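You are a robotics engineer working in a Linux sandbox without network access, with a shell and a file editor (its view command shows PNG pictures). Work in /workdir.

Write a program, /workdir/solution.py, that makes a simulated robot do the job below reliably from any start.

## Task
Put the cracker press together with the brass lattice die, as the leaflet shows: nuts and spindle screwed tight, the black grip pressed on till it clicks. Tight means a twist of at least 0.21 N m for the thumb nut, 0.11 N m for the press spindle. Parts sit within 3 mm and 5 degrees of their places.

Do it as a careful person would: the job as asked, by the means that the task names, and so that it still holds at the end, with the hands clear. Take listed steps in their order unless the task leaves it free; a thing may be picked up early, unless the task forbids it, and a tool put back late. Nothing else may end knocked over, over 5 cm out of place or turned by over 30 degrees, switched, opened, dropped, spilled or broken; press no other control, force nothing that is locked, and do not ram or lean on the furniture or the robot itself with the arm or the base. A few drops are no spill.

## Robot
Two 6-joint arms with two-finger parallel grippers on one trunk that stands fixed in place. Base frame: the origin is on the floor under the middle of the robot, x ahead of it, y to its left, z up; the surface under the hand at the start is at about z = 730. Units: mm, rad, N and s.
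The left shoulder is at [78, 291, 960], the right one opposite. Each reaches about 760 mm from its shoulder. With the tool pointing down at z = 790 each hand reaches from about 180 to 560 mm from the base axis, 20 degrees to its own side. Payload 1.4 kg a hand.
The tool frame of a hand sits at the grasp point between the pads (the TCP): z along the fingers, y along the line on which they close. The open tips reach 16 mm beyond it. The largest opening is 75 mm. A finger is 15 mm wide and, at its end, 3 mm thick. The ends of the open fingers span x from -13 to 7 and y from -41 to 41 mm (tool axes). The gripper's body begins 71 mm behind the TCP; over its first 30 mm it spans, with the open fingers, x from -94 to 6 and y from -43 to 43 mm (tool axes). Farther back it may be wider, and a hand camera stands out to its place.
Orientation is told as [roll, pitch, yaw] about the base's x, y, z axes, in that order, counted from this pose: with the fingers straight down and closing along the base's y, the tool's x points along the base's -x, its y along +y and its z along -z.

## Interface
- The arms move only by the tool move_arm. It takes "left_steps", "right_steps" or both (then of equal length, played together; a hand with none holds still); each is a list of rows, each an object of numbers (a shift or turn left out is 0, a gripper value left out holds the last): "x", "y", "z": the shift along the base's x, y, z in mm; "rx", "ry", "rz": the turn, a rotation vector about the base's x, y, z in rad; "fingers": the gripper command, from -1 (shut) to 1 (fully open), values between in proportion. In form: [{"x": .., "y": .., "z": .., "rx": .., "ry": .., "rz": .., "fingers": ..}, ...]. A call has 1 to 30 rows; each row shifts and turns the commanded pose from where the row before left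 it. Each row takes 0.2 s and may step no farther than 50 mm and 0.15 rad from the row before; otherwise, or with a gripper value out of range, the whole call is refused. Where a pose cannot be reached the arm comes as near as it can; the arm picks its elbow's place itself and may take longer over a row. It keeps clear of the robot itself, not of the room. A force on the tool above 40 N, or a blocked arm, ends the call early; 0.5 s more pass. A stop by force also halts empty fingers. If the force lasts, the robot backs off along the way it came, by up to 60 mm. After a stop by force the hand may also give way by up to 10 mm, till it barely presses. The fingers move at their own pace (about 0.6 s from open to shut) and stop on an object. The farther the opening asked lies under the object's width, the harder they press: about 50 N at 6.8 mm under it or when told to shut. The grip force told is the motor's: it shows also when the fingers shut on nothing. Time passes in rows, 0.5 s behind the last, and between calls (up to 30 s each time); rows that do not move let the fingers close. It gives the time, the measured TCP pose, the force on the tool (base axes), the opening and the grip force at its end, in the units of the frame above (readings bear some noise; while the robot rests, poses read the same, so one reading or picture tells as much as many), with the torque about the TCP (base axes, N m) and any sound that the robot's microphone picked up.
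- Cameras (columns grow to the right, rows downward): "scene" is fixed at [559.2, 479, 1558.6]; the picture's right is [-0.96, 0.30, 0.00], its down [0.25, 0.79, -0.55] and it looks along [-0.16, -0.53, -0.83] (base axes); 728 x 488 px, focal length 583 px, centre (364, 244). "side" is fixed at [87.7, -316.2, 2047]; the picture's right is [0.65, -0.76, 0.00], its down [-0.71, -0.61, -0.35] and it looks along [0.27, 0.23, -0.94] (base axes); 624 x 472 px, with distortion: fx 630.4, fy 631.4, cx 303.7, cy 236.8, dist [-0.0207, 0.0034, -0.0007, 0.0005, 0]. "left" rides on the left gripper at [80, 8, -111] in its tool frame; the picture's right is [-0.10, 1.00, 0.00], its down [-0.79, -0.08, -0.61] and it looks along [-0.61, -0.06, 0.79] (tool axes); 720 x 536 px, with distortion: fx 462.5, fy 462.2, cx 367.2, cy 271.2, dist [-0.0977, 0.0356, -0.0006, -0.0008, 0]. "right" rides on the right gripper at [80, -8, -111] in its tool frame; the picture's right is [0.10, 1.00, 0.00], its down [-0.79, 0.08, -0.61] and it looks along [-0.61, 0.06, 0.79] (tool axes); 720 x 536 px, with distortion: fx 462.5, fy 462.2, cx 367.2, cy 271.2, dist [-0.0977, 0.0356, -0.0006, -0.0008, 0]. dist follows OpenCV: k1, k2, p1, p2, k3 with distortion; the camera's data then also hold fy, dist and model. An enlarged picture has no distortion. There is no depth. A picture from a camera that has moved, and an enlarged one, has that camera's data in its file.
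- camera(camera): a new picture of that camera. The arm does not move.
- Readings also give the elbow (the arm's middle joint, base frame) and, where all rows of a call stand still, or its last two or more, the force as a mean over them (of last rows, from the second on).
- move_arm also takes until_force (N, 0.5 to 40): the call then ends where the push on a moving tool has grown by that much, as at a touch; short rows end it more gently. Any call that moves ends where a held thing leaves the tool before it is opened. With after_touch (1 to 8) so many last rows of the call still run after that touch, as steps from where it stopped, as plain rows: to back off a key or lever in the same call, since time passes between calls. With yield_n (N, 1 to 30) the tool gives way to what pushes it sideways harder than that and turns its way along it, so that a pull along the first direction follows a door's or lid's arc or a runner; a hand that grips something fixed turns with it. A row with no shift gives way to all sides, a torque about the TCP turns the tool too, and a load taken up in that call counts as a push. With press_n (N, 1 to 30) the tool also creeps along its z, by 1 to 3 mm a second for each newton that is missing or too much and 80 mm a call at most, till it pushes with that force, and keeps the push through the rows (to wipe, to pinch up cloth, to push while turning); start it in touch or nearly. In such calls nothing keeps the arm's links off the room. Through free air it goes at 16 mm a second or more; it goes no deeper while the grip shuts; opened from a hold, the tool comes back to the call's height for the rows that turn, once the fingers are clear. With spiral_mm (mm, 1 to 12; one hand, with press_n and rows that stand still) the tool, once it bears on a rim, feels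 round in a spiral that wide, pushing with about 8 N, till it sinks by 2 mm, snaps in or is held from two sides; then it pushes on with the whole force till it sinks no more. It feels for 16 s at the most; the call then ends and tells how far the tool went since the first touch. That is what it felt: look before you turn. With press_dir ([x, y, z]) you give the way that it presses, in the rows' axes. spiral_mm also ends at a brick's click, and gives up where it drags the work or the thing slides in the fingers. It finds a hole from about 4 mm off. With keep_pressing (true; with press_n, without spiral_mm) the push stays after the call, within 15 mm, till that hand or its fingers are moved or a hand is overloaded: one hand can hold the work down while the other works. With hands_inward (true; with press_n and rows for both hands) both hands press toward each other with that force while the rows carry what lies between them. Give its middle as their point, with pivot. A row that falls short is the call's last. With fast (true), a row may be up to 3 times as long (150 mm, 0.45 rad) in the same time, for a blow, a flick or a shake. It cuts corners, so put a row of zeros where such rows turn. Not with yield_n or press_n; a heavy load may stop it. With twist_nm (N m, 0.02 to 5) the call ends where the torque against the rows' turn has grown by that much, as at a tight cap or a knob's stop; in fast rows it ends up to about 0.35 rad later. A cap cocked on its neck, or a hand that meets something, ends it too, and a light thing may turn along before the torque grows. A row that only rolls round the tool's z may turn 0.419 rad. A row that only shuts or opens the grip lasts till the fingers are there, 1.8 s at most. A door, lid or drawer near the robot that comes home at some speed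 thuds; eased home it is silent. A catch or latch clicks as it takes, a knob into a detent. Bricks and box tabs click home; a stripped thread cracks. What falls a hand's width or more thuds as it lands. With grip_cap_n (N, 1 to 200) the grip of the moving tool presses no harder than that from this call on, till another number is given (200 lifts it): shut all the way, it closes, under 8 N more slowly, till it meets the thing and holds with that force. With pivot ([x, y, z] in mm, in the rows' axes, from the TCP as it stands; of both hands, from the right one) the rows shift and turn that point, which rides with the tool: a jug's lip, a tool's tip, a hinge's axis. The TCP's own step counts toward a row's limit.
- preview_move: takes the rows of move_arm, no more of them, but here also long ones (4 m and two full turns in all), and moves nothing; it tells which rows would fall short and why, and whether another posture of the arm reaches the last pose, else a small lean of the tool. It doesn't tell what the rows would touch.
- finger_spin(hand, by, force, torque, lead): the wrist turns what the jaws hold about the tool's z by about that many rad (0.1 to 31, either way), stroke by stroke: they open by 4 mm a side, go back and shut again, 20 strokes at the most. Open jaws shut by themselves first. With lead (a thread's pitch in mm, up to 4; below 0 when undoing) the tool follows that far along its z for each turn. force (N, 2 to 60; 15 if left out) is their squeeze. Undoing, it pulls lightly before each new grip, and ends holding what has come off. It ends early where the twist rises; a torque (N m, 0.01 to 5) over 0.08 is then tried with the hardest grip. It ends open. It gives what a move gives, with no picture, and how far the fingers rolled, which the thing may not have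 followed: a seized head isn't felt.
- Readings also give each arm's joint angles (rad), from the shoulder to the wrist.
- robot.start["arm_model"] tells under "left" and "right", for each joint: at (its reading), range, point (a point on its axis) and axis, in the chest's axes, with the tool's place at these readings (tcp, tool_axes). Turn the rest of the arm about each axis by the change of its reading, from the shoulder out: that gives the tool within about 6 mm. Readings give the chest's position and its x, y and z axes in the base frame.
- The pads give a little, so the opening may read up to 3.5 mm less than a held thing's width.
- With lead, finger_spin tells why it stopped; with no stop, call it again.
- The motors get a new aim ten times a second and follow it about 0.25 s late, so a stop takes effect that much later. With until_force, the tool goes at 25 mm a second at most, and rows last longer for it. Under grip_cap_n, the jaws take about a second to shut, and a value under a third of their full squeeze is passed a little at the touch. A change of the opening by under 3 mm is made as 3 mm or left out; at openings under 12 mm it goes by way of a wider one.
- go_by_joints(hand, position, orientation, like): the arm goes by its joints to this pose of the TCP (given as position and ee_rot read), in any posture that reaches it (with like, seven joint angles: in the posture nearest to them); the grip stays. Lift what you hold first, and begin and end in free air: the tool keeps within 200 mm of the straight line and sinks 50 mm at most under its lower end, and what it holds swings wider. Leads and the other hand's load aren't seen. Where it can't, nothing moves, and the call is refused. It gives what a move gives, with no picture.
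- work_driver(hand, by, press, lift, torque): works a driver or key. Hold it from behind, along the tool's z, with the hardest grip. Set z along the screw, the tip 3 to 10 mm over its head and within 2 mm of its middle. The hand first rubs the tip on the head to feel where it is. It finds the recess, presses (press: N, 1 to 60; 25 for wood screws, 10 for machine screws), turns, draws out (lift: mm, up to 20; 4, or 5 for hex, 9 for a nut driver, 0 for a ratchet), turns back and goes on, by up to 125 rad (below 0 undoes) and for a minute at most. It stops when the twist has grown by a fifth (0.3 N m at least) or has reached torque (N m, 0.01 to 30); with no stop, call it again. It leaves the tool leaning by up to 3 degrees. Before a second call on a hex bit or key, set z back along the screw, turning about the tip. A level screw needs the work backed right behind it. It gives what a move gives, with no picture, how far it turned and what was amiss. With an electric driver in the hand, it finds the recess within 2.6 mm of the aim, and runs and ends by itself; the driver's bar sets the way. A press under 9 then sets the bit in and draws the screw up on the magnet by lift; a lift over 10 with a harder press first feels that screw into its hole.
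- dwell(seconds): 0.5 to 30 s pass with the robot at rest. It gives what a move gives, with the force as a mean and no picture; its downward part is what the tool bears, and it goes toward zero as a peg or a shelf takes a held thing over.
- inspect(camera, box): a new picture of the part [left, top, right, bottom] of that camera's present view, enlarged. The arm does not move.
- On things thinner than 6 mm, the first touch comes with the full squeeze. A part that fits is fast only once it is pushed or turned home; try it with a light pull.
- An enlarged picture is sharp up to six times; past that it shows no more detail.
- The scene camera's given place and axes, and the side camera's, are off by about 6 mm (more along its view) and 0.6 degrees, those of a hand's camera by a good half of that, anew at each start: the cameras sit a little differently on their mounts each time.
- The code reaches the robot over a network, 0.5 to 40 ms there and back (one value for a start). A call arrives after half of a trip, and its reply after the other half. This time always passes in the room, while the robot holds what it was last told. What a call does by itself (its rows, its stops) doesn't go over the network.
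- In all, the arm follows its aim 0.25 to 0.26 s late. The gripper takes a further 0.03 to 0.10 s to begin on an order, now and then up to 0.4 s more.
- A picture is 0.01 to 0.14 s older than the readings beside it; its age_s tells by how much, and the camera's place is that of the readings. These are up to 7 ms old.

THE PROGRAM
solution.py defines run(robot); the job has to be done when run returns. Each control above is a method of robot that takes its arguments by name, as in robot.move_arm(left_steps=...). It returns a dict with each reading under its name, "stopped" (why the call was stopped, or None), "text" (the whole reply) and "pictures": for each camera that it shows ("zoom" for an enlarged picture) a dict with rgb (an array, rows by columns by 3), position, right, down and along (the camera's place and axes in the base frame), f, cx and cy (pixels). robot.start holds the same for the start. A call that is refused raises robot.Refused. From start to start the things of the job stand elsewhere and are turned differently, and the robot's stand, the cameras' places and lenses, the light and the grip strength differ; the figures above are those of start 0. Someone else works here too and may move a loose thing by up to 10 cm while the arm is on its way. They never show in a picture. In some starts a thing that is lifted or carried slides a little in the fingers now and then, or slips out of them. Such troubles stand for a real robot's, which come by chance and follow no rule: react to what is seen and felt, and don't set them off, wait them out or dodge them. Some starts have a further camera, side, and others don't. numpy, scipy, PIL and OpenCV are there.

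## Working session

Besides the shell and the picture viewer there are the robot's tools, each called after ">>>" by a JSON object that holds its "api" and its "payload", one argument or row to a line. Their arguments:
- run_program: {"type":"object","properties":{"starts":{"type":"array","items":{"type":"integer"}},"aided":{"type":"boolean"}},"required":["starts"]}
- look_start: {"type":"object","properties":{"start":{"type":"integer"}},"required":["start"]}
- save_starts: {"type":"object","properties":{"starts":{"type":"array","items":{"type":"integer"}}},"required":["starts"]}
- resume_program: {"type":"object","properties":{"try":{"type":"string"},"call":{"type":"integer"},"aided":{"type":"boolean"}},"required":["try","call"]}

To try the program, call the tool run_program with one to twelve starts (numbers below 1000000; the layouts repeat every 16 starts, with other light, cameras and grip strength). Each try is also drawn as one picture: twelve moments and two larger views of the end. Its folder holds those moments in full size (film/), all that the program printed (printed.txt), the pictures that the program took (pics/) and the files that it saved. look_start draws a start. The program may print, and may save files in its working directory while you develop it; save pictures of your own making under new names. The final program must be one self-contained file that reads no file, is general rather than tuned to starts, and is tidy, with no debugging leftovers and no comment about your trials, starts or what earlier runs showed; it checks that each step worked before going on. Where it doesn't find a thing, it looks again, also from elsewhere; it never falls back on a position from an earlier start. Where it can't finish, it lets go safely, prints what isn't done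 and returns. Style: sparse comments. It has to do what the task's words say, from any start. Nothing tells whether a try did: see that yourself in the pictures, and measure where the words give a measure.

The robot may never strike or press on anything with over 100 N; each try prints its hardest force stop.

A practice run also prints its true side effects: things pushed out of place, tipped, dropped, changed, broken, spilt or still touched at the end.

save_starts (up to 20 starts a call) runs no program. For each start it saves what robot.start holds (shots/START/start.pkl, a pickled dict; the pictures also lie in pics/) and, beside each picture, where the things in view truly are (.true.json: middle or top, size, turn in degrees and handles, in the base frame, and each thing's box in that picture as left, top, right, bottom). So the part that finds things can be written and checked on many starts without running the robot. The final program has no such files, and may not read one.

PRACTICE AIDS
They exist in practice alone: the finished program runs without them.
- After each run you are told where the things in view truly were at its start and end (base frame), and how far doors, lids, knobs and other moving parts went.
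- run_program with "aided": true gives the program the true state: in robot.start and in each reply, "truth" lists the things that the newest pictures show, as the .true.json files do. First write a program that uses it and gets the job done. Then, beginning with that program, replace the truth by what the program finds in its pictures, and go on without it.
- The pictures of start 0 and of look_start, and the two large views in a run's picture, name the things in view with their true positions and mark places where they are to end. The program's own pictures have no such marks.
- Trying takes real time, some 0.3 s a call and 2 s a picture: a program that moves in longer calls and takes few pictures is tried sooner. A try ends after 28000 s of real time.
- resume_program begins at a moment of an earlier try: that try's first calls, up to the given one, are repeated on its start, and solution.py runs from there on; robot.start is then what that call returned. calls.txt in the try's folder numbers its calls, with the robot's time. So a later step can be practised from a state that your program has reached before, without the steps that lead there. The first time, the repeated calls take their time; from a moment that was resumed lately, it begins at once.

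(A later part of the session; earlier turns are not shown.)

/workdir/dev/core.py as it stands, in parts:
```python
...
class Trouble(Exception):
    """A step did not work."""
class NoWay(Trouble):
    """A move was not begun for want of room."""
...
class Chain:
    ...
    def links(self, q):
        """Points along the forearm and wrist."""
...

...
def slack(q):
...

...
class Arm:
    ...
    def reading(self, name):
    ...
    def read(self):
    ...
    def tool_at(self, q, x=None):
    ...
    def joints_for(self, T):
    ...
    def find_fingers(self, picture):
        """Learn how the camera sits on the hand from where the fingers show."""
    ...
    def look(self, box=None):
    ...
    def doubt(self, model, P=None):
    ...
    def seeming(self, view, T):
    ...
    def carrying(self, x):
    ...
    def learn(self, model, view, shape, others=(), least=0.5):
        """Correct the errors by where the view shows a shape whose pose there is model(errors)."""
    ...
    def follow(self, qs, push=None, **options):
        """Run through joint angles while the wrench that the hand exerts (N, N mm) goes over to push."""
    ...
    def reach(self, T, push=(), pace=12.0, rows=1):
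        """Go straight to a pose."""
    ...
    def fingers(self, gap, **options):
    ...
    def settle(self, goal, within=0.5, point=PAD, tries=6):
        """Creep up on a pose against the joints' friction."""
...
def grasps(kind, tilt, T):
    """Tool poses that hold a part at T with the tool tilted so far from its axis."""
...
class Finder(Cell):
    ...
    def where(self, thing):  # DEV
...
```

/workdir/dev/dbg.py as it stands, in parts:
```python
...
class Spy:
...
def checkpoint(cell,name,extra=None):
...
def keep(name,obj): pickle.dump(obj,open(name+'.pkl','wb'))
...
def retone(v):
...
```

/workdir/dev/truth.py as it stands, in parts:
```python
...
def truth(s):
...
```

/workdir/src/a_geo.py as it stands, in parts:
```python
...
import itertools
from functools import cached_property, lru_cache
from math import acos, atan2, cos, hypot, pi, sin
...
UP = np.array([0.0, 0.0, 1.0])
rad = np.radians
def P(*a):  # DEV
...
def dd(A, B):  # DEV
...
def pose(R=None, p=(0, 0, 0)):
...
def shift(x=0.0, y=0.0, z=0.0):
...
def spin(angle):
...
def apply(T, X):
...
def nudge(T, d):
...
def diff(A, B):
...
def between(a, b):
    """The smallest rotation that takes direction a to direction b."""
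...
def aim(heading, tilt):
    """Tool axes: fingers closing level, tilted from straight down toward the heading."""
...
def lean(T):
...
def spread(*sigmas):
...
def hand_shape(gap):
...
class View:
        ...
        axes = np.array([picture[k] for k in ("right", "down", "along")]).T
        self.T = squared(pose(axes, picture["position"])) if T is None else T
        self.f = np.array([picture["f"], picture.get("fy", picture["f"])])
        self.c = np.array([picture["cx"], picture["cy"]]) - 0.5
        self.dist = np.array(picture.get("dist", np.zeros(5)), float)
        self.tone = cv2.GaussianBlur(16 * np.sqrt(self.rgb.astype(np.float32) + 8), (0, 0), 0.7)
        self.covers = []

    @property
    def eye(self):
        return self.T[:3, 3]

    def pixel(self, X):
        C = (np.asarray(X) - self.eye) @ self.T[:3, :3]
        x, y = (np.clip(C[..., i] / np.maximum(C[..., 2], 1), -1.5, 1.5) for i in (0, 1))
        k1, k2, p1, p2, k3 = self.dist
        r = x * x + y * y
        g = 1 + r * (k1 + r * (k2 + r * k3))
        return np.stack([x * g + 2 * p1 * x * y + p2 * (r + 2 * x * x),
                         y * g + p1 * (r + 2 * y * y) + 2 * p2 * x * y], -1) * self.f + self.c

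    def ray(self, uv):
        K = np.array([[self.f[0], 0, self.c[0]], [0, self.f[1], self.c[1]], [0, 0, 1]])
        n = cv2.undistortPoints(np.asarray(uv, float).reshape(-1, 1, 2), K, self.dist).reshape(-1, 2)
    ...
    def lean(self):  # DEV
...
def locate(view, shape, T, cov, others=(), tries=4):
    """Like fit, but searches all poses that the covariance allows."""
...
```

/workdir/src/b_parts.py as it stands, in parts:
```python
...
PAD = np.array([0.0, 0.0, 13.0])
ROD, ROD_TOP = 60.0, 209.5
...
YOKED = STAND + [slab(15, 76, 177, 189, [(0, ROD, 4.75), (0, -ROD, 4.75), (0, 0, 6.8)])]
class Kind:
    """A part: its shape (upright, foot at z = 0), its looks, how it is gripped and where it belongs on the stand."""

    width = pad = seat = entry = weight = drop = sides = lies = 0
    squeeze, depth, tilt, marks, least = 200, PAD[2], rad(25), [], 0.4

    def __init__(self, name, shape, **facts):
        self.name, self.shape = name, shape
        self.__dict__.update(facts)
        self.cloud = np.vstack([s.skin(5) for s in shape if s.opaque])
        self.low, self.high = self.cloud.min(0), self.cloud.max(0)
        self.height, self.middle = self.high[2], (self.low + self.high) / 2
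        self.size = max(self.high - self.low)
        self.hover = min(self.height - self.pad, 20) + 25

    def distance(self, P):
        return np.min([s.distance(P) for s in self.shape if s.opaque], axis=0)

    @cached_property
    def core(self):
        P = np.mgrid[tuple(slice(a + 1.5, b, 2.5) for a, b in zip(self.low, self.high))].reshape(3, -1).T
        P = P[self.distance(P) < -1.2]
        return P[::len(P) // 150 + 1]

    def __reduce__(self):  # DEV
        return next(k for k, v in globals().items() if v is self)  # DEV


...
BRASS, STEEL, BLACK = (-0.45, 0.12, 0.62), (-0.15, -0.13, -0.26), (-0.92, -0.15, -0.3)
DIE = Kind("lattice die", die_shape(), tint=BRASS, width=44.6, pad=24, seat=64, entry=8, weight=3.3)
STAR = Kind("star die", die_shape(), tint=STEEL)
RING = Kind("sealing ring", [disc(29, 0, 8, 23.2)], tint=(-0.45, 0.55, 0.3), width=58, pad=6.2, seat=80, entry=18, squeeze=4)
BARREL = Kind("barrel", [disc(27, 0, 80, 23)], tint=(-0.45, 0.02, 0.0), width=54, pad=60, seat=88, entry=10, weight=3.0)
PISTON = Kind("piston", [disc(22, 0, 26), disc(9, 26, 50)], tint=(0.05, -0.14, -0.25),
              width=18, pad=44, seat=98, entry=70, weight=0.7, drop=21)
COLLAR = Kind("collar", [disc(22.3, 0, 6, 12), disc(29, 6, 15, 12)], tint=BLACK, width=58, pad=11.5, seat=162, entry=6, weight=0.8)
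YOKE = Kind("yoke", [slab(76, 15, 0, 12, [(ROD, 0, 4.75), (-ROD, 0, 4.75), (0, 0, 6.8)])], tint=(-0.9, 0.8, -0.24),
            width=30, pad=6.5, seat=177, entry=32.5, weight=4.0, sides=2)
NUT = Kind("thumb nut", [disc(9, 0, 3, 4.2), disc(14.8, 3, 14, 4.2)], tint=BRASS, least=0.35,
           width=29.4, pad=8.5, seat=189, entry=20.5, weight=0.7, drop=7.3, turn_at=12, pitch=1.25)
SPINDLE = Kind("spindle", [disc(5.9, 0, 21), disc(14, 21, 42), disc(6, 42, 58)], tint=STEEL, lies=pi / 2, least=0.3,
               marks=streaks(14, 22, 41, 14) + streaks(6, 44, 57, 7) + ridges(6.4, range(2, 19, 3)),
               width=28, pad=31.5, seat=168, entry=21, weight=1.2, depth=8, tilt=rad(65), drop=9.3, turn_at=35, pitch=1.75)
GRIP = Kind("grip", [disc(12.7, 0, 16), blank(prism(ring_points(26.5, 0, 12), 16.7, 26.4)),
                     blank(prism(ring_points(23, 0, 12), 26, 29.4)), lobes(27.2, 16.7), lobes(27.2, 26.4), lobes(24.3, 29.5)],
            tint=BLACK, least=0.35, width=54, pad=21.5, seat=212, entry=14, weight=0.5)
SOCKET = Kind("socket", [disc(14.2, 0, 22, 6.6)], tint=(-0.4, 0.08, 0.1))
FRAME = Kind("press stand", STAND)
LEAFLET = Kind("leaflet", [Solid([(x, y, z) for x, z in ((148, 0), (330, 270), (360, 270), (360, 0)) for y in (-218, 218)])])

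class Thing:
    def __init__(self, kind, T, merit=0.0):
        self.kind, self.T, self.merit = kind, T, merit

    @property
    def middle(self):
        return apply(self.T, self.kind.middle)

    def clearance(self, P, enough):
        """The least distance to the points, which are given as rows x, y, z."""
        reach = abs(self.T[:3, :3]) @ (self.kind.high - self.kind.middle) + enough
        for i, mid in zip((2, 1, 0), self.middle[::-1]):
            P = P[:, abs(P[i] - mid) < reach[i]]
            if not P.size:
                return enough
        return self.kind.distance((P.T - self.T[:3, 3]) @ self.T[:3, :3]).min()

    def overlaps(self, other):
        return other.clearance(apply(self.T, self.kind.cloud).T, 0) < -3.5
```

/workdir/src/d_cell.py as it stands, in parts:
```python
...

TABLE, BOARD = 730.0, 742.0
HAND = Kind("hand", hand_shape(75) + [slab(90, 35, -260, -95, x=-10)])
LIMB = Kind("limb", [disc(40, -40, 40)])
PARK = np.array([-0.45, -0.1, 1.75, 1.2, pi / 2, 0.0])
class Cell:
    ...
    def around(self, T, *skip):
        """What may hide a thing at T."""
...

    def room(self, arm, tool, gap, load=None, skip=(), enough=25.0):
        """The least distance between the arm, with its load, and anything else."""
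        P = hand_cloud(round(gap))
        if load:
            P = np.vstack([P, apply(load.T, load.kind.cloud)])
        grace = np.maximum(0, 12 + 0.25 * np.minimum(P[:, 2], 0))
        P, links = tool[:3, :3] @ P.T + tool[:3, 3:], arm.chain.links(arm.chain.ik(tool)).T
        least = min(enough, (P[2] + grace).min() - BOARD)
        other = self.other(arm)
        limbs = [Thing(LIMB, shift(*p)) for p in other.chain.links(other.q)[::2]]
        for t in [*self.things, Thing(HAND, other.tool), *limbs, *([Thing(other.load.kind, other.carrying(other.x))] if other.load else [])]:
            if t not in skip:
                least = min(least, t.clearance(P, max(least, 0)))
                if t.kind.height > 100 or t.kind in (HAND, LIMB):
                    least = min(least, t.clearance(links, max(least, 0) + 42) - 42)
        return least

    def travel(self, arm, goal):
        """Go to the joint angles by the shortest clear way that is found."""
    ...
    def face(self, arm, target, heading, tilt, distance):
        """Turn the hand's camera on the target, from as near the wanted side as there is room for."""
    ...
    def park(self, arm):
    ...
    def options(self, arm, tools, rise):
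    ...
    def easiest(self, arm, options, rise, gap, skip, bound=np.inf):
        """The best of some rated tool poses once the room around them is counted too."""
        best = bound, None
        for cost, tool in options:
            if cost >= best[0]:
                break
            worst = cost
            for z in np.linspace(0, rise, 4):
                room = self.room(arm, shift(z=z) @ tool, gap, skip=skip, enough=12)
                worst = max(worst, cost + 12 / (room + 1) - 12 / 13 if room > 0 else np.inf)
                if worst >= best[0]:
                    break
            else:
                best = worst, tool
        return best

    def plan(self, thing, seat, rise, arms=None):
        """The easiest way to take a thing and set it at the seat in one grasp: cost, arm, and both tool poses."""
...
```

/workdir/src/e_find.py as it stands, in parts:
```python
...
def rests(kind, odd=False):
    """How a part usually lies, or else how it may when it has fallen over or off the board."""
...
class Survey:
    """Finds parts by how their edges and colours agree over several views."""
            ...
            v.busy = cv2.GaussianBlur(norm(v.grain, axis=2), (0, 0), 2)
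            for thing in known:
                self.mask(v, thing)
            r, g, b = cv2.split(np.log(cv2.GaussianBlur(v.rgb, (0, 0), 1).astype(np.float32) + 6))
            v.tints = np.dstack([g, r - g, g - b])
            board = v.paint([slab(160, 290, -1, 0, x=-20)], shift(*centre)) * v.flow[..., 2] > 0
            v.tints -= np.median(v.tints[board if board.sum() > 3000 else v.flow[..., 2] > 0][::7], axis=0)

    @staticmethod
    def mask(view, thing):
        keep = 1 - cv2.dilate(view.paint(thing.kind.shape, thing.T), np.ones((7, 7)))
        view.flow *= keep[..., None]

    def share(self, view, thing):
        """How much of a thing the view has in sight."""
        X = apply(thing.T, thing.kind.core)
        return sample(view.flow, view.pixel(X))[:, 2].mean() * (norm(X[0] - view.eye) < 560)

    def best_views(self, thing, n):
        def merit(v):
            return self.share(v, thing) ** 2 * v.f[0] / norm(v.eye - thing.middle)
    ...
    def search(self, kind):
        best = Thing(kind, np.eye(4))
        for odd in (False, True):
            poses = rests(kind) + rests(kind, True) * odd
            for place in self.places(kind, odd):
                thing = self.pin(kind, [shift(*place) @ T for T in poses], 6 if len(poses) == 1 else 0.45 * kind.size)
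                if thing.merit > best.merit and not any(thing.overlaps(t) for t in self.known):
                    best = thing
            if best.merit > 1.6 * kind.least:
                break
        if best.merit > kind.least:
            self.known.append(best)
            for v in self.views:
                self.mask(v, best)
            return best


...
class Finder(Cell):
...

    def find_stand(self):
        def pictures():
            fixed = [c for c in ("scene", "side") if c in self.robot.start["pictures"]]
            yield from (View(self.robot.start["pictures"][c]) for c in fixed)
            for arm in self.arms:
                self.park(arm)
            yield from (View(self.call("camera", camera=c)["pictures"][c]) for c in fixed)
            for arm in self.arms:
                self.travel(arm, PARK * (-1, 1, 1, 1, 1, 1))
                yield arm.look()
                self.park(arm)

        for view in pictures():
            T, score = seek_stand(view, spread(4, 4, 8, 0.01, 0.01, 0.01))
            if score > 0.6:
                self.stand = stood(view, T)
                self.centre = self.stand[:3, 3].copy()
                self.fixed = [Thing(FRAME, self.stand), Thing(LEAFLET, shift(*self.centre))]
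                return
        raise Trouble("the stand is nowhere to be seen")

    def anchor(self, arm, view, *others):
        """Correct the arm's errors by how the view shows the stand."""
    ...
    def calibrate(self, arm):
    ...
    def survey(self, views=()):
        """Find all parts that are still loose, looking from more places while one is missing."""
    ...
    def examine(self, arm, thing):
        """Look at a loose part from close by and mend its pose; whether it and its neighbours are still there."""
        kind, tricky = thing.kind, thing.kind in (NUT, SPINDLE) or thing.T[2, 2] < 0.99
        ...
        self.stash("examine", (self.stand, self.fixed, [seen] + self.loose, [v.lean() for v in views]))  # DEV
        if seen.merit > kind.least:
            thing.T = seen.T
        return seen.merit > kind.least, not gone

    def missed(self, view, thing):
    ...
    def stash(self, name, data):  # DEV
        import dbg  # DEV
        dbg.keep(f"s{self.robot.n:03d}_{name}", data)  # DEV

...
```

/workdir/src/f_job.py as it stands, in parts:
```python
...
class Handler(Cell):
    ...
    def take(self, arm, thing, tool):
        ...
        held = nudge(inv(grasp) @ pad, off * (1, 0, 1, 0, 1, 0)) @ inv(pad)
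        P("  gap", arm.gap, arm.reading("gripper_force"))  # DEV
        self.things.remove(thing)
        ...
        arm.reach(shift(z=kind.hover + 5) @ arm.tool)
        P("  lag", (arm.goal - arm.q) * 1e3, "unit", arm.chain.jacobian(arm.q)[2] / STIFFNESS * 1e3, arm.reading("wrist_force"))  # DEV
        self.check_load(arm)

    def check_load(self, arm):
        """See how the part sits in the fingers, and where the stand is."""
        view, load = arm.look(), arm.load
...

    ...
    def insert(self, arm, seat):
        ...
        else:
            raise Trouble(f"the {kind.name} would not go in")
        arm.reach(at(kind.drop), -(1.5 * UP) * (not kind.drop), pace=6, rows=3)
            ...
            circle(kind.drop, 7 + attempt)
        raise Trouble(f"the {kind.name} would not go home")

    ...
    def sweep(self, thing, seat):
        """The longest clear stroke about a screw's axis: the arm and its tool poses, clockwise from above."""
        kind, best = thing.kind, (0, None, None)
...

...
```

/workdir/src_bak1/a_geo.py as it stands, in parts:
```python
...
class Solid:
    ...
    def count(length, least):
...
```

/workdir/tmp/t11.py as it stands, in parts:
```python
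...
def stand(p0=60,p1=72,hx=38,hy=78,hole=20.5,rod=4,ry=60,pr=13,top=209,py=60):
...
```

```bash
cd /workdir; cp -r src src_bak2; cat > src/f_hand.py <<'E'
# ---------------------------------------------------------------- handling


def unspun(T, like):
    """The pose T without its spin about its own axis, counted from another pose."""
    return pose(between(like[:3, 2], T[:3, 2]) @ like[:3, :3], T[:3, 3])


class Handler(Finder):
    """Takes parts and sets them down."""

    def snap(self, name, view, items):  # DEV
        import dbg  # DEV
        dbg.snap(f"v{self.robot.n:04d}_{name}", view, items)  # DEV

    def holds(self, arm):
        return arm.load is not None and abs(arm.gap + 1 - arm.load.kind.width) < 5

    def grasp(self, arm, thing, tool):
        kind = thing.kind
        self.park(self.other(arm))
        arm.fingers(min(75, kind.width + 12), grip_cap_n=kind.squeeze)
        self.travel(arm, arm.joints_for(shift(z=kind.hover) @ tool))
        level = abs(thing.T[2, 2]) > 0.99 or abs(thing.T[2, 2]) < 0.1 and kind.lies
        slop = spread(3, 3, 0.1, 0.001, 0.001, 0.05) if level else spread(3, 3, 2, 0.06, 0.06, 0.08)
        for near in (False, True):
            view = arm.look()
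            cov = arm.doubt(arm.seeming(view, thing.T)) + slop
            T, score, _ = locate(view, kind.shape, thing.T, cov, self.around(thing.T, thing))
            P("  seen", kind.name, round(score, 2), dd(T, thing.T))  # DEV
            self.snap("seen", view, [(kind.shape, T)])  # DEV
            if score > 0.3:
                tool, thing.T = (T if kind.sides else unspun(T, thing.T)) @ inv(thing.T) @ tool, T
            elif not near:
                raise Trouble(f"the {kind.name} is not where it was")
            if not near:
                arm.reach(tool)
            arm.settle(tool, 1.0, tries=4)
            P("  at", dd(arm.tool, tool))  # DEV
        arm.fingers(0)
        pad = thing.T @ shift(z=kind.pad)
        off = diff(inv(arm.tool) @ pad, inv(tool) @ pad)
        arm.load = Thing(kind, nudge(inv(tool) @ pad, off * (1, 0, 1, 0, 1, 0)) @ shift(z=-kind.pad))
        P("  gap", kind.name, arm.gap, arm.reading("gripper_force"))  # DEV
        if not self.holds(arm):
            arm.load = None
            arm.fingers(min(75, kind.width + 12))
            raise Trouble(f"the fingers missed the {kind.name}")
        (self.loose if thing in self.loose else self.fixed).remove(thing)

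    def take(self, arm, thing, tool):
        self.grasp(arm, thing, tool)
        self.lift(arm)
        self.check_load(arm)

    def lift(self, arm):
        """Go straight up, far enough to bring the load off the stand if it is there."""
        kind, T = arm.load.kind, arm.carrying(arm.x)
        rise = kind.hover + 5
        if norm(T[:2, 3] - self.stand[:2, 3]) < 70:
            rise = max(5, BOARD + kind.seat + kind.entry + 20 - T[2, 3])
        arm.reach(shift(z=rise) @ arm.tool)

    def check_load(self, arm):
        """See how the part sits in the fingers, and where the stand is."""
        load, kind = arm.load, arm.load.kind
        if not self.holds(arm):
            raise Trouble(f"the {kind.name} has left the fingers")
        view = arm.look()
        expected = view.tool @ load.T
        hiding = self.around(expected)
        T, score, _ = locate(view, kind.shape, expected, spread(1.2, 1.2, 1.2, 0.015, 0.015, 0.015), hiding)
        first = score  # DEV
        if score < 0.6:
            wider = locate(view, kind.shape, expected, self.slide_doubt(view.tool, expected), hiding)
            if wider[1] > score + 0.1:
                T, score, _ = wider
        was = load.T  # DEV
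        if score > 0.35:
            load.T = inv(view.tool) @ (T if kind.sides or kind is GRIP else unspun(T, expected))
        seen = 0  # DEV
        if norm(T[:2, 3] - self.stand[:2, 3]) < 90:
            if kind is YOKE:
                seen = self.watch(arm)
            else:
                seen = self.anchor(arm, view, (kind.shape, T))
        P("  load", kind.name, round(first, 2), round(score, 2), round(seen, 2), dd(load.T, was), arm.gap)  # DEV
        self.snap("load", view, [(kind.shape, arm.tool @ load.T)] + self.around(self.stand))  # DEV

    @staticmethod
    def slide_doubt(tool, T):
        """Covariance of a held part's pose if it may have slid or swung between the pads."""
        x, y, z = tool[:3, :3].T
        modes = np.array([[*4 * x, 0, 0, 0], [*4 * z, 0, 0, 0], 0.12 * np.r_[np.cross(y, T[:3, 3] - apply(tool, PAD)), y]])
        return modes.T @ modes + spread(0.5, 0.5, 0.5, 0.01, 0.01, 0.01)

    def watch(self, arm):
        """Let the other hand's camera tell where this hand's load is."""
        other = self.other(arm)
        if norm(other.q - PARK) < 0.2:
            return 0
        view = other.look()
        self.anchor(other, view, (arm.load.kind.shape, arm.carrying(arm.x)))
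        return arm.learn(arm.carrying, view, arm.load.kind.shape, self.around(self.stand))

    def insert(self, arm, seat, last):
        kind = arm.load.kind
        facing_as = last @ arm.load.T

        def at(z, x=0.0, y=0.0, yaw=0.0):
            return shift(x, y, z) @ goal @ spin(yaw) @ inv(arm.load.T)

        def height():
            self.check_load(arm)
            P("    err", dd(arm.carrying(arm.x), goal), arm.reading("wrist_force"))  # DEV
            return arm.carrying(arm.x)[2, 3] - seat[2, 3]

        def circle(z, radius, turns=4):
            t = np.arange(1, 7.5 * turns + 1) / (7.5 * turns)
            r, a = radius * np.minimum(t / 0.88, (1 - t) / 0.12), 2 * pi * turns * t
            yaw = 0.003 * r * np.sin(1.6 * a) * (kind is YOKE)
            arm.follow([arm.joints_for(at(z, *p)) for p in zip(r * np.cos(a), r * np.sin(a), yaw)])

        def check_way():
            if min(slack(arm.joints_for(at(z))) for z in (kind.drop, kind.entry + 20)) < 0 \
                    or self.room(arm, at(kind.drop), arm.gap) < -1.5:
                raise Trouble(f"the {kind.name} sits badly in the fingers")

        if kind.sides:
            goal = min((seat, seat @ spin(pi)), key=lambda T: norm(diff(T, facing_as)[3:]))
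        else:
            goal = unspun(seat, facing_as)
        check_way()
        self.travel(arm, arm.joints_for(at(kind.entry + 20)))
        if kind is YOKE:
            self.face(self.other(arm), apply(self.stand, 175 * UP), 0, rad(70), 240)
        self.check_load(arm)
        for attempt in range(4):
            check_way()
            arm.reach(at(kind.entry + 5), pace=6)
            arm.settle(at(kind.entry + 5), 1.0, tries=4)
            arm.reach(at(max(kind.entry - 6, 0)), -1.0 * UP, rows=5)
            if height() < kind.entry - 3:
                break
            circle(max(kind.entry - 6, 0), 7 + attempt)
            if height() < kind.entry - 3:
                break
            arm.reach(at(kind.entry + 14))
            self.check_load(arm)
        else:
            raise Trouble(f"the {kind.name} would not go in")
        arm.reach(at(kind.drop), -1.5 * UP * (not kind.drop), pace=6, rows=3)
        for attempt in range(4):
            if height() < kind.drop + 3:
                return
            circle(kind.drop, 7 + attempt)
        raise Trouble(f"the {kind.name} would not go home")

    def release(self, arm):
        load, arm.load = arm.load, None
        thing = Thing(load.kind, arm.tool @ load.T)
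        arm.trim = np.zeros(6)
        arm.follow([arm.q] * 2, ())
        arm.fingers(load.kind.width + 4)
        arm.reach(shift(z=load.kind.hover + load.kind.drop) @ arm.tool, pace=8)
        return thing

    def free_spots(self, kind, near, skip=()):
        """Rest poses on the board, the roomy and near ones first."""
        spots = []
        for x, y in itertools.product(range(-150, 100, 25), range(-250, 251, 25)):
            p = self.centre + (x, y, 0)
            room = min(t.clearance(np.array([p + z * UP for z in (5, 25, 65)]).T, 120) for t in self.things if t not in skip)
            if room > kind.size / 2 + 12:
                spots.append((0.15 * norm((p - near)[:2]) - min(room - kind.size / 2, 50), p))
        spots.sort(key=lambda s: s[0])
        apart = []
        for _, p in spots:
            if all(norm(p - q) > 70 for q in apart):
                apart.append(p)
        return [shift(*p) @ T for p in apart for T in rests(kind)[::2]]

    def set_down(self, arm, tool):
        self.travel(arm, arm.joints_for(shift(z=30) @ tool))
        T = tool @ arm.load.T
        self.check_load(arm)
        arm.reach(T @ inv(arm.load.T), -1.5 * UP, pace=5)
        self.loose.append(self.release(arm))

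    def put_back(self, arm):
        """Lay the load on a free spot of the board."""
        kind = arm.load.kind
        for T in self.free_spots(kind, arm.tool[:3, 3]):
            tools = [T @ spin(a) @ inv(arm.load.T) for a in np.arange(0, 2 * pi, 2 * pi / (kind.sides or 48))]
            tool = self.easiest(arm, self.options(arm, tools, 35), 35, kind.width + 4, [])[1]
            if tool is not None:
                return self.set_down(arm, tool)
        raise NoWay(f"no place to lay the {kind.name} down")

    def shunt(self, thing, seat, rise):
        """Lay a part anew so that it can be brought to its seat in one grasp."""
        kind = thing.kind
        for T in self.free_spots(kind, thing.middle, [thing])[:40]:
            self.loose.remove(thing)
            onward = self.plan(Thing(kind, T), seat, rise)[0]
            self.loose.append(thing)
            if onward < 12:
                _, arm, first, last = self.plan(thing, shift(z=-kind.drop) @ T, 35)
                if arm:
                    self.take(arm, thing, first)
                    return self.set_down(arm, unspun(T, last @ arm.load.T) @ inv(arm.load.T))
        raise NoWay(f"no way to take the {kind.name}")

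    def seated(self, arm, kind, seat):
        """The part that the hand's camera finds on or about its seat, and whether it is in place."""
        view, rest_at = arm.look(), shift(z=kind.drop * bool(kind.pitch)) @ seat
        self.anchor(arm, view, (kind.shape, rest_at))
        T, score, _ = locate(view, kind.shape, rest_at, spread(1, 1, 2, 0.03, 0.03, 0.02 + 0.3 * (kind is GRIP)), self.around(seat))
        P("  seated", kind.name, round(score, 2), dd(T, rest_at))  # DEV
        self.snap("seated", view, [(kind.shape, T)] + self.around(self.stand))  # DEV
        return Thing(kind, T, score), norm(T[:3, 3] - rest_at[:3, 3]) < 3 and lean(T) < rad(5)
E
cat > src/g_job.py <<'E'
# ---------------------------------------------------------------- the job

NOTCH = 0.07


class Job(Handler):
    """Builds the press step by step."""

    def seat(self, kind, y=0.0):
        return self.stand @ shift(0, y, kind.seat) @ spin(pi / 2 * (kind is YOKE))

    def prepare(self):
        self.find_stand()
        for arm in self.arms:
            score = arm.find_fingers(self.robot.start["pictures"][arm.side])
            P("fingers", round(score, 2))  # DEV
        self.survey([view for arm in self.arms for view in self.calibrate(arm)])

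    def fetch(self, kind, seat):
        """Pick a part up so that it can go on its seat: the arm, and its tool pose there."""
        rise = kind.entry + 20 - kind.drop
        for _ in range(4):
            things = [t for t in self.loose if t.kind is kind]
            if not things:
                raise Trouble(f"the {kind.name} is nowhere to be seen")
            thing, (cost, arm, first, last) = min(((t, self.plan(t, seat, rise)) for t in things), key=lambda p: p[1][0])
            if not thing.examined:
                self.examine(arm or self.arms[int(thing.middle[1] < 0)], thing)
                cost, arm, first, last = self.plan(thing, seat, rise)
            P("plan", kind.name, arm and arm.side, round(cost, 1), arm and np.degrees([acos(-first[2, 2]), acos(-last[2, 2])]))  # DEV
            if arm:
                self.take(arm, thing, first)
                return arm, last
            self.shunt(thing, seat, rise)
        raise Trouble(f"no way to bring the {kind.name} to the stand")

    def place(self, kind, y=0.0):
        seat = self.seat(kind, y)
        arm, last = self.fetch(kind, seat)
        self.insert(arm, seat, last)
        self.release(arm)
        thing, fine = self.seated(arm, kind, seat)
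        self.fixed.append(Thing(kind, shift(z=kind.drop * bool(kind.pitch)) @ (unspun(thing.T, thing.T) if 0 else seat)))
        arm.fingers(75)

    # ------------------------------------------------------------ screwing

    def screw_at(self, kind, y):
        return min((t for t in self.fixed if t.kind is kind), key=lambda t: norm(t.T[:3, 3] - self.seat(kind, y)[:3, 3]))

    def sweep(self, thing, seat):
        """The longest clear stroke about a screw's axis: the arm and its tool poses, clockwise from above."""
        kind, best = thing.kind, (0, None, None)
        yoke = [t for t in self.fixed if t.kind is YOKE]
        for arm, tilt in itertools.product(self.arms, rad([57, 65, 50, 42])):
            run = []
            for heading in np.arange(2.2, -2.2, -NOTCH):
                tool = shift(*seat[:3, 3] + kind.turn_at * UP) @ pose(aim(heading, tilt)) @ shift(z=-8)
                fine = (min(slack(arm.joints_for(shift(z=z) @ tool)) for z in (0, 10, 35)) > 0.08
                        and self.room(arm, tool, kind.width + 14, skip=[thing] + yoke, enough=10, alone=True) >= 10
                        and self.room(arm, shift(z=8) @ tool, kind.width + 14, skip=[thing], enough=10, alone=True) >= 10)
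                run = run + [tool] if fine else []
                merit = min(len(run), 33) - 12 * abs(tilt - rad(57))
                if merit > best[0]:
                    best = merit, arm, run
        if best[1] is None:
            raise NoWay(f"no room to turn the {kind.name}")
        return best[1:]

    def gauge(self, arm, thing, seat):
        """How far a screw stands above its seat, and how sure that is."""
        view = arm.look()
        s = self.anchor(arm, view)
        T = shift(z=thing.T[2, 3] - seat[2, 3]) @ seat
        T, score, _ = locate(view, thing.kind.shape, T, spread(0.5, 0.5, 1.5, 0.003, 0.003, 0.003), [(YOKED, self.stand)])
        self.snap("gauge", view, [(YOKED, self.stand), (thing.kind.shape, T)])  # DEV
        P("  gauge", thing.kind.name, round(s, 2), round(score, 2), dd(T, seat)[:3], "count", round(thing.T[2, 3] - seat[2, 3], 2), self.robot.screws(seat))  # DEV
        return T[2, 3] - seat[2, 3], score

    def come_to(self, thing, seat):
        arm, tools = self.sweep(thing, seat)
        P("sweep", arm.side, len(tools), np.degrees(acos(-tools[0][2, 2])))  # DEV
        height = thing.T[2, 3] - seat[2, 3]
        self.park(self.other(arm))
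        arm.fingers(thing.kind.width + 14)
        self.travel(arm, arm.joints_for(shift(z=height + 25) @ tools[0]))
        self.gauge(arm, thing, seat)
        arm.reach(shift(z=height) @ tools[0])
        return arm, tools

    def leave(self, arm):
        arm.reach(shift(z=28) @ arm.tool_at(arm.goal))

    def stroke(self, arm, thing, seat, tools, squeeze, pace, **options):
        """Grip, turn and come back open. Gives the angle turned, and whether a rising twist ended it."""
        kind, height = thing.kind, max(thing.T[2, 3] - seat[2, 3], 0)
        qs = np.array([arm.joints_for(shift(z=height) @ T) for T in tools])

        def along(a, b, step):
            n = np.linspace(a, b, int(np.ceil(abs(b - a) / step)) + 1)[1:]
            return list(np.array([np.interp(n, np.arange(len(qs)), q) for q in qs.T]).T)

        arm.fingers(0, grip_cap_n=squeeze)
        gap, end, stopped = arm.gap, len(qs) - 1, False
        if abs(gap + 1 - kind.width) > 5:
            arm.fingers(kind.width + 14)
            raise Trouble(f"the fingers missed the {kind.name}")
        try:
            arm.follow(along(0, 1, min(pace, 1)) + along(1, end - 1, pace) + along(end - 1, end, min(pace, 1)), -0.5 * UP, **options)
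        except Stopped:
            end, stopped = int(np.argmin(norm(qs - arm.q, axis=1))), True
        P("    stroke", end, stopped, gap, arm.gap, arm.reading("gripper_force"), arm.reading("torque"), dd(arm.tool, shift(z=height) @ tools[end]), self.heard)  # DEV
        arm.fingers(kind.width + 14)
        arm.follow(along(end, 0, 2) + [qs[0]], ())
        thing.T = shift(z=-end * NOTCH / (2 * pi) * kind.pitch) @ thing.T
        return end * NOTCH, stopped

    def run_down(self, kind, y, left):
        """Turn a screw until it stands so far above its seat."""
        seat, thing = self.seat(kind, y), self.screw_at(kind, y)
        arm, tools = self.come_to(thing, seat)
        for i in itertools.count(1):
            notches = int((thing.T[2, 3] - seat[2, 3] - left) / kind.pitch * 2 * pi / NOTCH)
            if notches < 3:
                break
            self.stroke(arm, thing, seat, tools[:notches + 1], 12, 2)
            if i % 3 == 0:
                self.gauge(arm, thing, seat)
        self.gauge(arm, thing, seat)
        self.leave(arm)

    def tighten(self, kind, y):
        """Turn a screw until it stops the hand. Gives the angle that took."""
        seat, thing, total = self.seat(kind, y), self.screw_at(kind, y), 0
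        arm, tools = self.come_to(thing, seat)
        for _ in range(10):
            angle, stopped = self.stroke(arm, thing, seat, tools[:16], kind.wrench, 0.5, twist_nm=kind.twist)
            total += angle
            self.gauge(arm, thing, seat)
            if stopped:
                self.leave(arm)
                return total
        self.leave(arm)
        P("NOT TIGHT")  # DEV
        return total

    def tighten_nuts(self):
        for y in (ROD, -ROD, ROD, -ROD):
            P("tightened", y, self.tighten(NUT, y))

    def click(self):
        seat, thing = self.seat(GRIP), self.screw_at(GRIP, 0)
        _, arm, tool, _ = self.plan(thing, seat, 30)
        if arm is None:
            raise NoWay("no room to press the grip")
        self.grasp(arm, thing, tool)
        self.heard.clear()
        down = arm.tool
        for force in (8, 12, 16, 20, 24, 28):
            arm.reach(down, -force * UP, rows=3)
            P("  press", force, arm.reading("wrist_force"), dd(arm.tool, down), self.heard)  # DEV
            if self.heard:
                break
        arm.reach(down, rows=3)
        self.fixed.append(self.release(arm))
        self.seated(arm, GRIP, seat)
        if not self.heard:
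            raise Trouble("the grip did not click")

    # ------------------------------------------------------------ the whole

    def recover(self):
        for arm in self.arms:
            if self.holds(arm):
                self.lift(arm)
                self.put_back(arm)
            elif arm.load:
                arm.load = None
                arm.fingers(75)
        for arm in self.arms:
            self.park(arm)
        self.survey()

    def steps(self):
        yield "find the parts", self.prepare
        for kind in (DIE, RING, BARREL, PISTON, COLLAR, YOKE):
            yield f"set in the {kind.name}", partial(self.place, kind)
        for y in (ROD, -ROD):
            yield "start a thumb nut", partial(self.place, NUT, y)
            yield "run a thumb nut down", partial(self.run_down, NUT, y, 0.2)
        yield "tighten the thumb nuts", self.tighten_nuts
        yield "start the spindle", partial(self.place, SPINDLE)
        yield "run the spindle down", partial(self.run_down, SPINDLE, 0, 0.3)
        yield "tighten the spindle", partial(self.tighten, SPINDLE, 0)
        yield "put the grip on", partial(self.place, GRIP)
        yield "press the grip home", self.click

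    def attempt(self, step):
        for tries in range(5):
            try:
                if tries:
                    self.recover()
                return step()
            except Trouble as trouble:
                P("TROUBLE", trouble, self.robot.n, self.now["time_s"])  # DEV
                last = trouble
        raise last

    def work(self, skip=0):
        steps = list(self.steps())
        for i, (name, step) in enumerate(steps):
            if i < skip:  # DEV
                continue  # DEV
            self.mark(i, name)  # DEV
            try:
                self.attempt(step)
            except Trouble as trouble:
                print(f"Stopped, as {trouble}. Not done:", "; ".join(name for name, _ in steps[i:]))
                break
        for arm in self.arms:
            self.park(arm)

    def mark(self, i, name):  # DEV
        import dbg  # DEV
        P("=====", i, name)  # DEV
        dbg.checkpoint(self, f"{i:02d}")  # DEV


def run(robot):
    cv2.setNumThreads(1)
    Job(robot).work()
E
rm src/f_job.py
python3 - <<'E'
import re
def sub(p,a,b,n=1):
    s=open(p).read(); assert a in s,(p,a); open(p,'w').write(s.replace(a,b))
sub('src/a_geo.py','import cached_property, lru_cache','import cached_property, lru_cache, partial')
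sub('src/b_parts.py','width = pad = seat = entry = weight = drop = sides = lies = 0','width = pad = seat = entry = weight = drop = sides = lies = pitch = 0')
sub('src/b_parts.py','rad(25), [], 0.4','rad(25), [], 0.52')
sub('src/b_parts.py','tint=BRASS, least=0.35,','tint=BRASS, least=0.4,')
sub('src/b_parts.py','turn_at=12, pitch=1.25','turn_at=12, pitch=1.25, wrench=50, twist=0.3')
sub('src/b_parts.py','turn_at=35, pitch=1.75','turn_at=35, pitch=1.75,\n               wrench=30, twist=0.17')
sub('src/b_parts.py','tint=BLACK, least=0.35, width=54','tint=BLACK, least=0.5, width=54')
sub('src/b_parts.py','self.kind, self.T, self.merit = kind, T, merit','self.kind, self.T, self.merit, self.examined = kind, T, merit, False')
sub('src/b_parts.py','''

class Thing:''','''PARTS = [BARREL, RING, PISTON, COLLAR, DIE, STAR, GRIP, YOKE, SOCKET, NUT, NUT, SPINDLE]


class Thing:''')
sub('src/d_cell.py','skip=(), enough=25.0):','skip=(), enough=25.0, alone=False):')
sub('src/d_cell.py','''        other = self.other(arm)
        limbs = [Thing(LIMB, shift(*p)) for p in other.chain.links(other.q)[::2]]
        for t in [*self.things, Thing(HAND, other.tool), *limbs, *([Thing(other.load.kind, other.carrying(other.x))] if other.load else [])]:
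''','''        low = P[:2, P[2] < BOARD].T - self.centre[:2]
        least = np.max([BOARD_EDGES[0] - low, low - BOARD_EDGES[1]], axis=(0, 2), initial=-1e3).min(initial=least)
        for t in self.things + ([] if alone else self.body(self.other(arm))):
''')
sub('src/d_cell.py','''    def room(self''','''    @staticmethod
    def body(arm):
        return [Thing(HAND, arm.tool)] + [Thing(LIMB, shift(*p)) for p in arm.chain.links(arm.q)[::2]]

    def room(self''')
sub('src/d_cell.py','TABLE, BOARD = 730.0, 742.0','TABLE, BOARD = 730.0, 742.0\nBOARD_EDGES = np.array([[-190, -305], [360, 305]])')
sub('src/d_cell.py','gap, skip=skip, enough=12)','gap, skip=skip, enough=12, alone=True)')
sub('src/e_find.py','''    def find_stand(self):''','''    @property
    def wanted(self):
        kinds = list(PARTS)
        for thing in self.fixed[2:]:
            kinds.remove(thing.kind)
        return kinds

    def find_stand(self):''')
sub('src/e_find.py','''        if seen.merit > kind.least:
            thing.T = seen.T
        return seen.merit > kind.least, not gone
''','''        if seen.merit < 0.8 * kind.least:
            raise Trouble(f"the {kind.name} is not where it was")
        if gone:
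            raise Trouble(f"the {gone[0].kind.name} is not where it was")
        thing.T, thing.examined = seen.T, True
''')
sub('src/e_find.py','''"""Look at a loose part from close by and mend its pose; whether it and its neighbours are still there."""''','''"""Look at a loose part from close by, mend its pose and see that its neighbours are still there."""''')
sub('src/e_find.py','''                if thing.merit > best.merit and''','''                thing.merit *= 0.85 if odd else 1
                if thing.merit > best.merit and''')
sub('src/e_find.py','if best.merit > 1.6 * kind.least:','if best.merit > 1.35 * kind.least:')
sub('src/e_find.py','f"s{self.robot.n:03d}','f"s{self.robot.n:04d}')
E
cat >> dev/dbg.py <<'E'
def snap(name,view,items):
    v=view.lean(); v.rgb=cv2.imencode('.jpg',v.rgb,[1,95])[1]; cov=v.covers; v.covers=[(v.gap,cov[0][1]),(75,cov[1][1])]
    names={id(k.shape):k for k in (*PARTS,FRAME)}; keep(name,(v,[(names.get(id(s),'Y'),T) for s,T in items]))
def getv(f):
    v,items=pickle.load(open(f,'rb')); v.rgb=cv2.imdecode(v.rgb,1); v.covers=[(hand_shape(g),T) for g,T in v.covers]
    return retone(v),[(YOKED if k=='Y' else k.shape,T) for k,T in items]
def _screws(s,seat):
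    out=[]
    if 'press yoke' in s.truth:
        y=s.truth['press yoke']; out.append(('yoke',y['centre'][2],y.get('tilt')))
        out+=[(t['centre'][2],t.get('yaw'),t.get('tilt')) for t in sorted(getattr(s,'nuts',[]),key=lambda t:-t['centre'][1]) if t['centre'][2]>900]
        t=s.truth.get('press spindle')
        if t and t['centre'][2]>900: out.append(('sp',t['centre'][2],t.get('yaw'),t.get('tilt')))
    return out
Spy.screws=_screws
E
cat > tmp/whole.py <<'E'
import os; os.environ['OPENBLAS_NUM_THREADS']='1'
from dbg import *
import traceback
def run(robot):
    cv2.setNumThreads(1); spy=Spy(robot); job=Job(spy)
    try: job.work()
    except Exception: P(traceback.format_exc()); print(traceback.format_exc()[-600:])
    P('END',spy.n,job.now['time_s'],time.process_time()); print('t',job.now['time_s'])
E
python3 build.py tmp/whole.py; df -h /workdir | tail -1; free -g; du -sh runs
cat > tmp/t30.py <<'E'
from t26 import *
class Fake:
    def __init__(s,st): s.start=pickle.load(open(f'/workdir/shots/{st%16}/start.pkl','rb')); s.n=0
for s in map(int,sys.argv[1:]):
    st,views,tr=load(s)
    J=Job(Fake(s)); J.stand=st; J.centre=st[:3,3]; J.fixed=[Thing(FRAME,st),Thing(LEAFLET,st)]
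    S=Survey(views,st[:3,3],J.fixed); J.loose=[t for t in map(S.search,J.wanted) if t]; print(s,len(J.loose))
    for k,y in [(DIE,0),(RING,0),(BARREL,0),(PISTON,0),(COLLAR,0),(YOKE,0),(NUT,60),(NUT,-60),(SPINDLE,0),(GRIP,0)]:
        t0=time.time(); seat=J.seat(k,y); rise=k.entry+20-k.drop
        th,(c,a,A,B)=min(((t,J.plan(t,seat,rise)) for t in J.loose if t.kind is k),key=lambda p:p[1][0])
        print('  ',k.name,a and a.side,round(c,1),a and np.degrees([acos(-A[2,2]),acos(-B[2,2])]),round(time.time()-t0,1),end=' ')
        if not a:
            for i,T in enumerate(J.free_spots(k,th.middle,[th])[:40]):
                J.loose.remove(th); on=J.plan(Thing(k,T),seat,rise)[0]; J.loose.append(th)
                if on<12:
                    c2=J.plan(th,shift(z=-k.drop)@T,35)[0]
                    if c2<99: print('shunt',i,on,c2,round(time.time()-t0,1),end=' '); break
        J.loose.remove(th); f=Thing(k,seat); J.fixed.append(f)
        if k.pitch:
            t0=time.time(); a,tools=J.sweep(f,seat); print('sweep',a.side,len(tools),round(time.time()-t0,1),end='')
        print()
E
cd tmp; (python3 t30.py 16 17 23 > o1.txt 2>&1 &  python3 t30.py 20 28 30 > o2.txt 2>&1; wait); cat o1.txt o2.txt
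```

```text
/dev/vda        252G  2.8G   79G   4% /
               total        used        free      shared  buff/cache   available
Mem:               3           0           3           0           0           3
Swap:              0           0           0
1.3G	runs
16 12
   lattice die right 0.9 [40. 40.] 0.5 
   sealing ring right 3.2 [20. 20.] 0.9 
   barrel right 1.2 [45. 45.] 0.5 
   piston right 2.3 [25. 25.] 0.8 
   collar left 2.3 [35. 35.] 0.5 
   yoke right 7.0 [30. 30.] 0.1 
   thumb nut right 1.1 [25. 25.] 1.1 sweep left 33 0.3
   thumb nut right 1.9 [20. 20.] 0.6 sweep right 33 0.2
   spindle None inf None 0.2 sweep right 33 0.3
   grip right 0.7 [30. 30.] 0.4 
17 12
   lattice die left 0.8 [30. 30.] 0.5 
   sealing ring left 3.5 [15. 15.] 0.9 
   barrel left 0.8 [25. 25.] 0.5 
   piston left 2.3 [25. 25.] 0.6 
   collar left 2.1 [30. 30.] 0.5 
   yoke left 7.7 [35. 35.] 0.1 
   thumb nut left 0.6 [30. 30.] 0.7 sweep left 33 0.3
   thumb nut right 2.6 [ 2.96 30.  ] 0.2 sweep right 33 0.3
   spindle right 1.0 [15. 75.] 0.1 sweep left 33 0.3
   grip right 0.7 [40. 40.] 0.4 
23 12
   lattice die right 0.9 [45. 45.] 0.5 
   sealing ring right 3.4 [20. 20.] 0.7 
   barrel left 1.4 [55. 55.] 0.5 
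   piston right 2.6 [30. 30.] 0.7 
   collar left 2.6 [45. 45.] 0.5 
   yoke right 13.5 [50. 50.] 0.0 
   thumb nut right 0.8 [35. 35.] 0.6 sweep left 31 0.3
   thumb nut right 3.1 [ 4.31 35.  ] 0.2 sweep right 33 0.2
   spindle right 1.8 [ 0. 90.] 0.1 sweep right 33 0.2
   grip right 0.6 [35. 35.] 0.4 
20 12
   lattice die right 2.6 [40. 40.] 0.6 
   sealing ring right 3.2 [20. 20.] 1.0 
   barrel right 1.3 [35. 35.] 0.6 
   piston left 4.5 [40. 40.] 0.6 
   collar left 2.4 [40. 40.] 0.5 
   yoke right 6.6 [30. 30.] 0.1 
   thumb nut right 0.8 [30. 30.] 0.9 sweep left 33 0.3
   thumb nut right 0.7 [25. 25.] 0.4 sweep right 33 0.2
   spindle None inf None 0.1 shunt 0 1.102865023414123 9.043229954235118 0.4 sweep right 33 0.3
   grip right 0.5 [35. 35.] 0.3 
28 12
   lattice die left 1.4 [45. 45.] 0.4 
   sealing ring right 3.3 [20. 20.] 0.7 
   barrel right 0.8 [45. 45.] 0.5 
   piston right 3.4 [35. 35.] 0.6 
   collar left 2.9 [45. 45.] 0.4 
   yoke None inf None 0.0 
   thumb nut right 1.0 [35. 35.] 0.8 sweep left 30 0.2
   thumb nut right 3.4 [25. 25.] 0.4 sweep right 33 0.2
   spindle right 2.1 [25. 65.] 0.2 sweep right 33 0.2
   grip right 0.7 [45. 45.] 0.4 
30 12
   lattice die left 1.0 [30. 30.] 0.5 
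   sealing ring right 3.3 [20. 20.] 0.9 
   barrel left 0.7 [25. 25.] 0.5 
   piston left 2.4 [30. 30.] 0.7 
   collar left 2.1 [30. 30.] 0.5 
   yoke left 6.8 [40. 40.] 0.0 
   thumb nut left 0.6 [35. 35.] 0.7 sweep left 33 0.3
   thumb nut right 2.5 [30. 60.] 0.2 sweep right 33 0.3
   spindle right 11.5 [45. 45.] 0.1 sweep left 33 0.3
   grip right 0.6 [35. 35.] 0.4 
```

```bash
cd /workdir/tmp; cat > t31.py <<'E'
from t26 import *
class Fake:
    def __init__(s,st): s.start=pickle.load(open(f'/workdir/shots/{st%16}/start.pkl','rb')); s.n=0
def mk(s):
    st,views,tr=load(s)
    J=Job(Fake(s)); J.stand=st; J.centre=st[:3,3]; J.fixed=[Thing(FRAME,st),Thing(LEAFLET,st)]
    S=Survey(views,st[:3,3],J.fixed); J.loose=[t for t in map(S.search,J.wanted) if t]; return J
if __name__=='__main__':
  for s,K in ((16,SPINDLE),(28,YOKE)):
    J=mk(s); print(J.centre)
    for k,y in [(DIE,0),(RING,0),(BARREL,0),(PISTON,0),(COLLAR,0),(YOKE,0),(NUT,60),(NUT,-60),(SPINDLE,0),(GRIP,0)]:
        th=[t for t in J.loose if t.kind is k][0]; seat=J.seat(k,y)
        if k is K: break
        J.loose.remove(th); J.fixed.append(Thing(k,seat))
    print(J.where(th),th.T[:3,:3],[(t.kind.name,J.where(t)) for t in J.loose])
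    for a in J.arms:
        for tilt in np.arange(-50,111,10):
            take=J.options(a,[T for T in grasps(K,rad(tilt),th.T) if abs(T[2,1])<.14],K.hover)
            put=J.options(a,grasps(K,rad(tilt),shift(z=K.drop)@seat),K.entry+20-K.drop)
            if take or put: print(a.side,tilt,'take',[(round(c,1),round(J.room(a,T,K.width+10,skip=[th],alone=True),1)) for c,T in take[:2]],'put',[(round(c,1),round(J.room(a,T,K.width+3,skip=[th],alone=True),1)) for c,T in put[:2]])
E
python3 t31.py
```

```text
[480.62 -86.78 742.  ]
[112, -130, 14, 90] [[-0.   -0.71 -0.71]
 [ 0.   -0.71  0.71]
 [-1.    0.    0.  ]] [('star die', [-135, 240, 17, 0]), ('grip', [-82, -267, 15, 0]), ('socket', [80, -150, 11, 0]), ('spindle', [112, -130, 14, 90])]
left -50 take [] put [(np.float64(4.0), np.float64(-4.6))]
left -20 take [(np.float64(1.0), np.float64(-232.2)), (np.float64(1.4), np.float64(-234.5))] put []
left -10 take [(np.float64(0.5), np.float64(-236.8)), (np.float64(0.9), np.float64(-241.0))] put []
left 0 take [(np.float64(0.5), np.float64(-243.8)), (np.float64(0.9), np.float64(-252.7))] put []
left 10 take [(np.float64(1.6), np.float64(-267.0)), (np.float64(1.9), np.float64(-268.6))] put []
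left 40 take [] put [(np.float64(0.4), np.float64(10.5)), (np.float64(0.4), np.float64(10.5))]
left 50 take [] put [(np.float64(0.2), np.float64(10.8)), (np.float64(0.2), np.float64(10.8))]
left 60 take [] put [(np.float64(0.2), np.float64(11.5)), (np.float64(0.2), np.float64(11.5))]
left 70 take [] put [(np.float64(0.2), np.float64(10.0)), (np.float64(0.2), np.float64(11.0))]
left 80 take [] put [(np.float64(0.2), np.float64(4.7)), (np.float64(0.3), np.float64(5.6))]
left 90 take [] put [(np.float64(0.4), np.float64(-1.2)), (np.float64(0.4), np.float64(0.8))]
left 100 take [] put [(np.float64(1.8), np.float64(-4.8)), (np.float64(1.8), np.float64(0.2))]
right -50 take [(np.float64(1.1), np.float64(-5.4)), (np.float64(1.3), np.float64(-6.9))] put [(np.float64(2.6), np.float64(-5.1)), (np.float64(2.6), np.float64(-0.5))]
right -40 take [(np.float64(1.3), np.float64(-25.8)), (np.float64(1.6), np.float64(-31.3))] put [(np.float64(2.5), np.float64(2.9)), (np.float64(2.6), np.float64(2.9))]
right -30 take [(np.float64(1.6), np.float64(-219.0)), (np.float64(1.9), np.float64(-221.9))] put [(np.float64(2.6), np.float64(10.9)), (np.float64(2.7), np.float64(9.5))]
right -20 take [(np.float64(2.0), np.float64(-232.2)), (np.float64(2.2), np.float64(-234.5))] put [(np.float64(3.0), np.float64(10.9)), (np.float64(3.0), np.float64(10.9))]
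right -10 take [(np.float64(2.4), np.float64(-236.8)), (np.float64(2.7), np.float64(-241.0))] put []
right 0 take [(np.float64(2.9), np.float64(-243.8)), (np.float64(3.2), np.float64(-237.5))] put []
right 20 take [] put [(np.float64(0.6), np.float64(10.6)), (np.float64(0.6), np.float64(10.6))]
right 30 take [] put [(np.float64(0.3), np.float64(10.4)), (np.float64(0.3), np.float64(10.4))]
right 40 take [] put [(np.float64(0.2), np.float64(10.5)), (np.float64(0.2), np.float64(10.5))]
right 50 take [] put [(np.float64(0.2), np.float64(10.8)), (np.float64(0.2), np.float64(10.8))]
right 60 take [] put [(np.float64(0.2), np.float64(11.5)), (np.float64(0.2), np.float64(11.5))]
right 70 take [] put [(np.float64(0.3), np.float64(12.2)), (np.float64(0.3), np.float64(12.2))]
right 80 take [] put [(np.float64(0.4), np.float64(9.1)), (np.float64(0.4), np.float64(12.4))]
right 90 take [] put [(np.float64(0.7), np.float64(7.1)), (np.float64(0.7), np.float64(12.8))]
[539.99 -99.35 742.  ]
[-130, -10, 6, 0] [[ 0. -1.  0.]
 [ 1.  0.  0.]
 [ 0.  0.  1.]] [('star die', [-136, 240, 17, 0]), ('grip', [-11, -139, 15, 0]), ('yoke', [-130, -10, 6, 0]), ('socket', [80, -150, 11, 0]), ('thumb nut', [-169, -280, 7, 0]), ('thumb nut', [-10, -322, -5, 0]), ('spindle', [-150, -135, 14, 90])]
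left 20 take [(np.float64(0.7), np.float64(14.0))] put []
left 30 take [(np.float64(0.6), np.float64(13.4))] put []
left 40 take [(np.float64(0.7), np.float64(13.0))] put []
left 50 take [(np.float64(0.8), np.float64(1.5))] put []
left 60 take [(np.float64(1.0), np.float64(-84.0))] put []
left 70 take [(np.float64(1.2), np.float64(-84.0))] put [(np.float64(1.6), np.float64(0.6))]
left 80 take [(np.float64(1.4), np.float64(-84.0))] put [(np.float64(1.8), np.float64(-0.0))]
left 90 take [] put [(np.float64(2.0), np.float64(-0.5))]
left 100 take [] put [(np.float64(2.1), np.float64(-3.9))]
right -50 take [(np.float64(2.7), np.float64(-103.0))] put [(np.float64(2.8), np.float64(0.4))]
right -40 take [(np.float64(2.6), np.float64(-96.5))] put [(np.float64(3.0), np.float64(1.6))]
right -30 take [(np.float64(1.5), np.float64(13.9)), (np.float64(2.6), np.float64(-2.3))] put []
right -20 take [(np.float64(0.9), np.float64(14.3)), (np.float64(2.8), np.float64(11.6))] put []
right -10 take [(np.float64(0.8), np.float64(14.9)), (np.float64(3.3), np.float64(14.9))] put []
right 0 take [(np.float64(0.7), np.float64(15.5))] put []
right 10 take [(np.float64(0.8), np.float64(14.7))] put []
right 20 take [(np.float64(0.9), np.float64(14.0))] put []
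right 30 take [(np.float64(1.1), np.float64(13.4))] put []
right 40 take [(np.float64(1.4), np.float64(5.9))] put []
right 50 take [(np.float64(1.8), np.float64(-3.8))] put []
right 60 take [(np.float64(2.3), np.float64(-84.0))] put [(np.float64(2.6), np.float64(0.7))]
right 70 take [(np.float64(3.2), np.float64(-84.0))] put [(np.float64(3.3), np.float64(0.6))]
```

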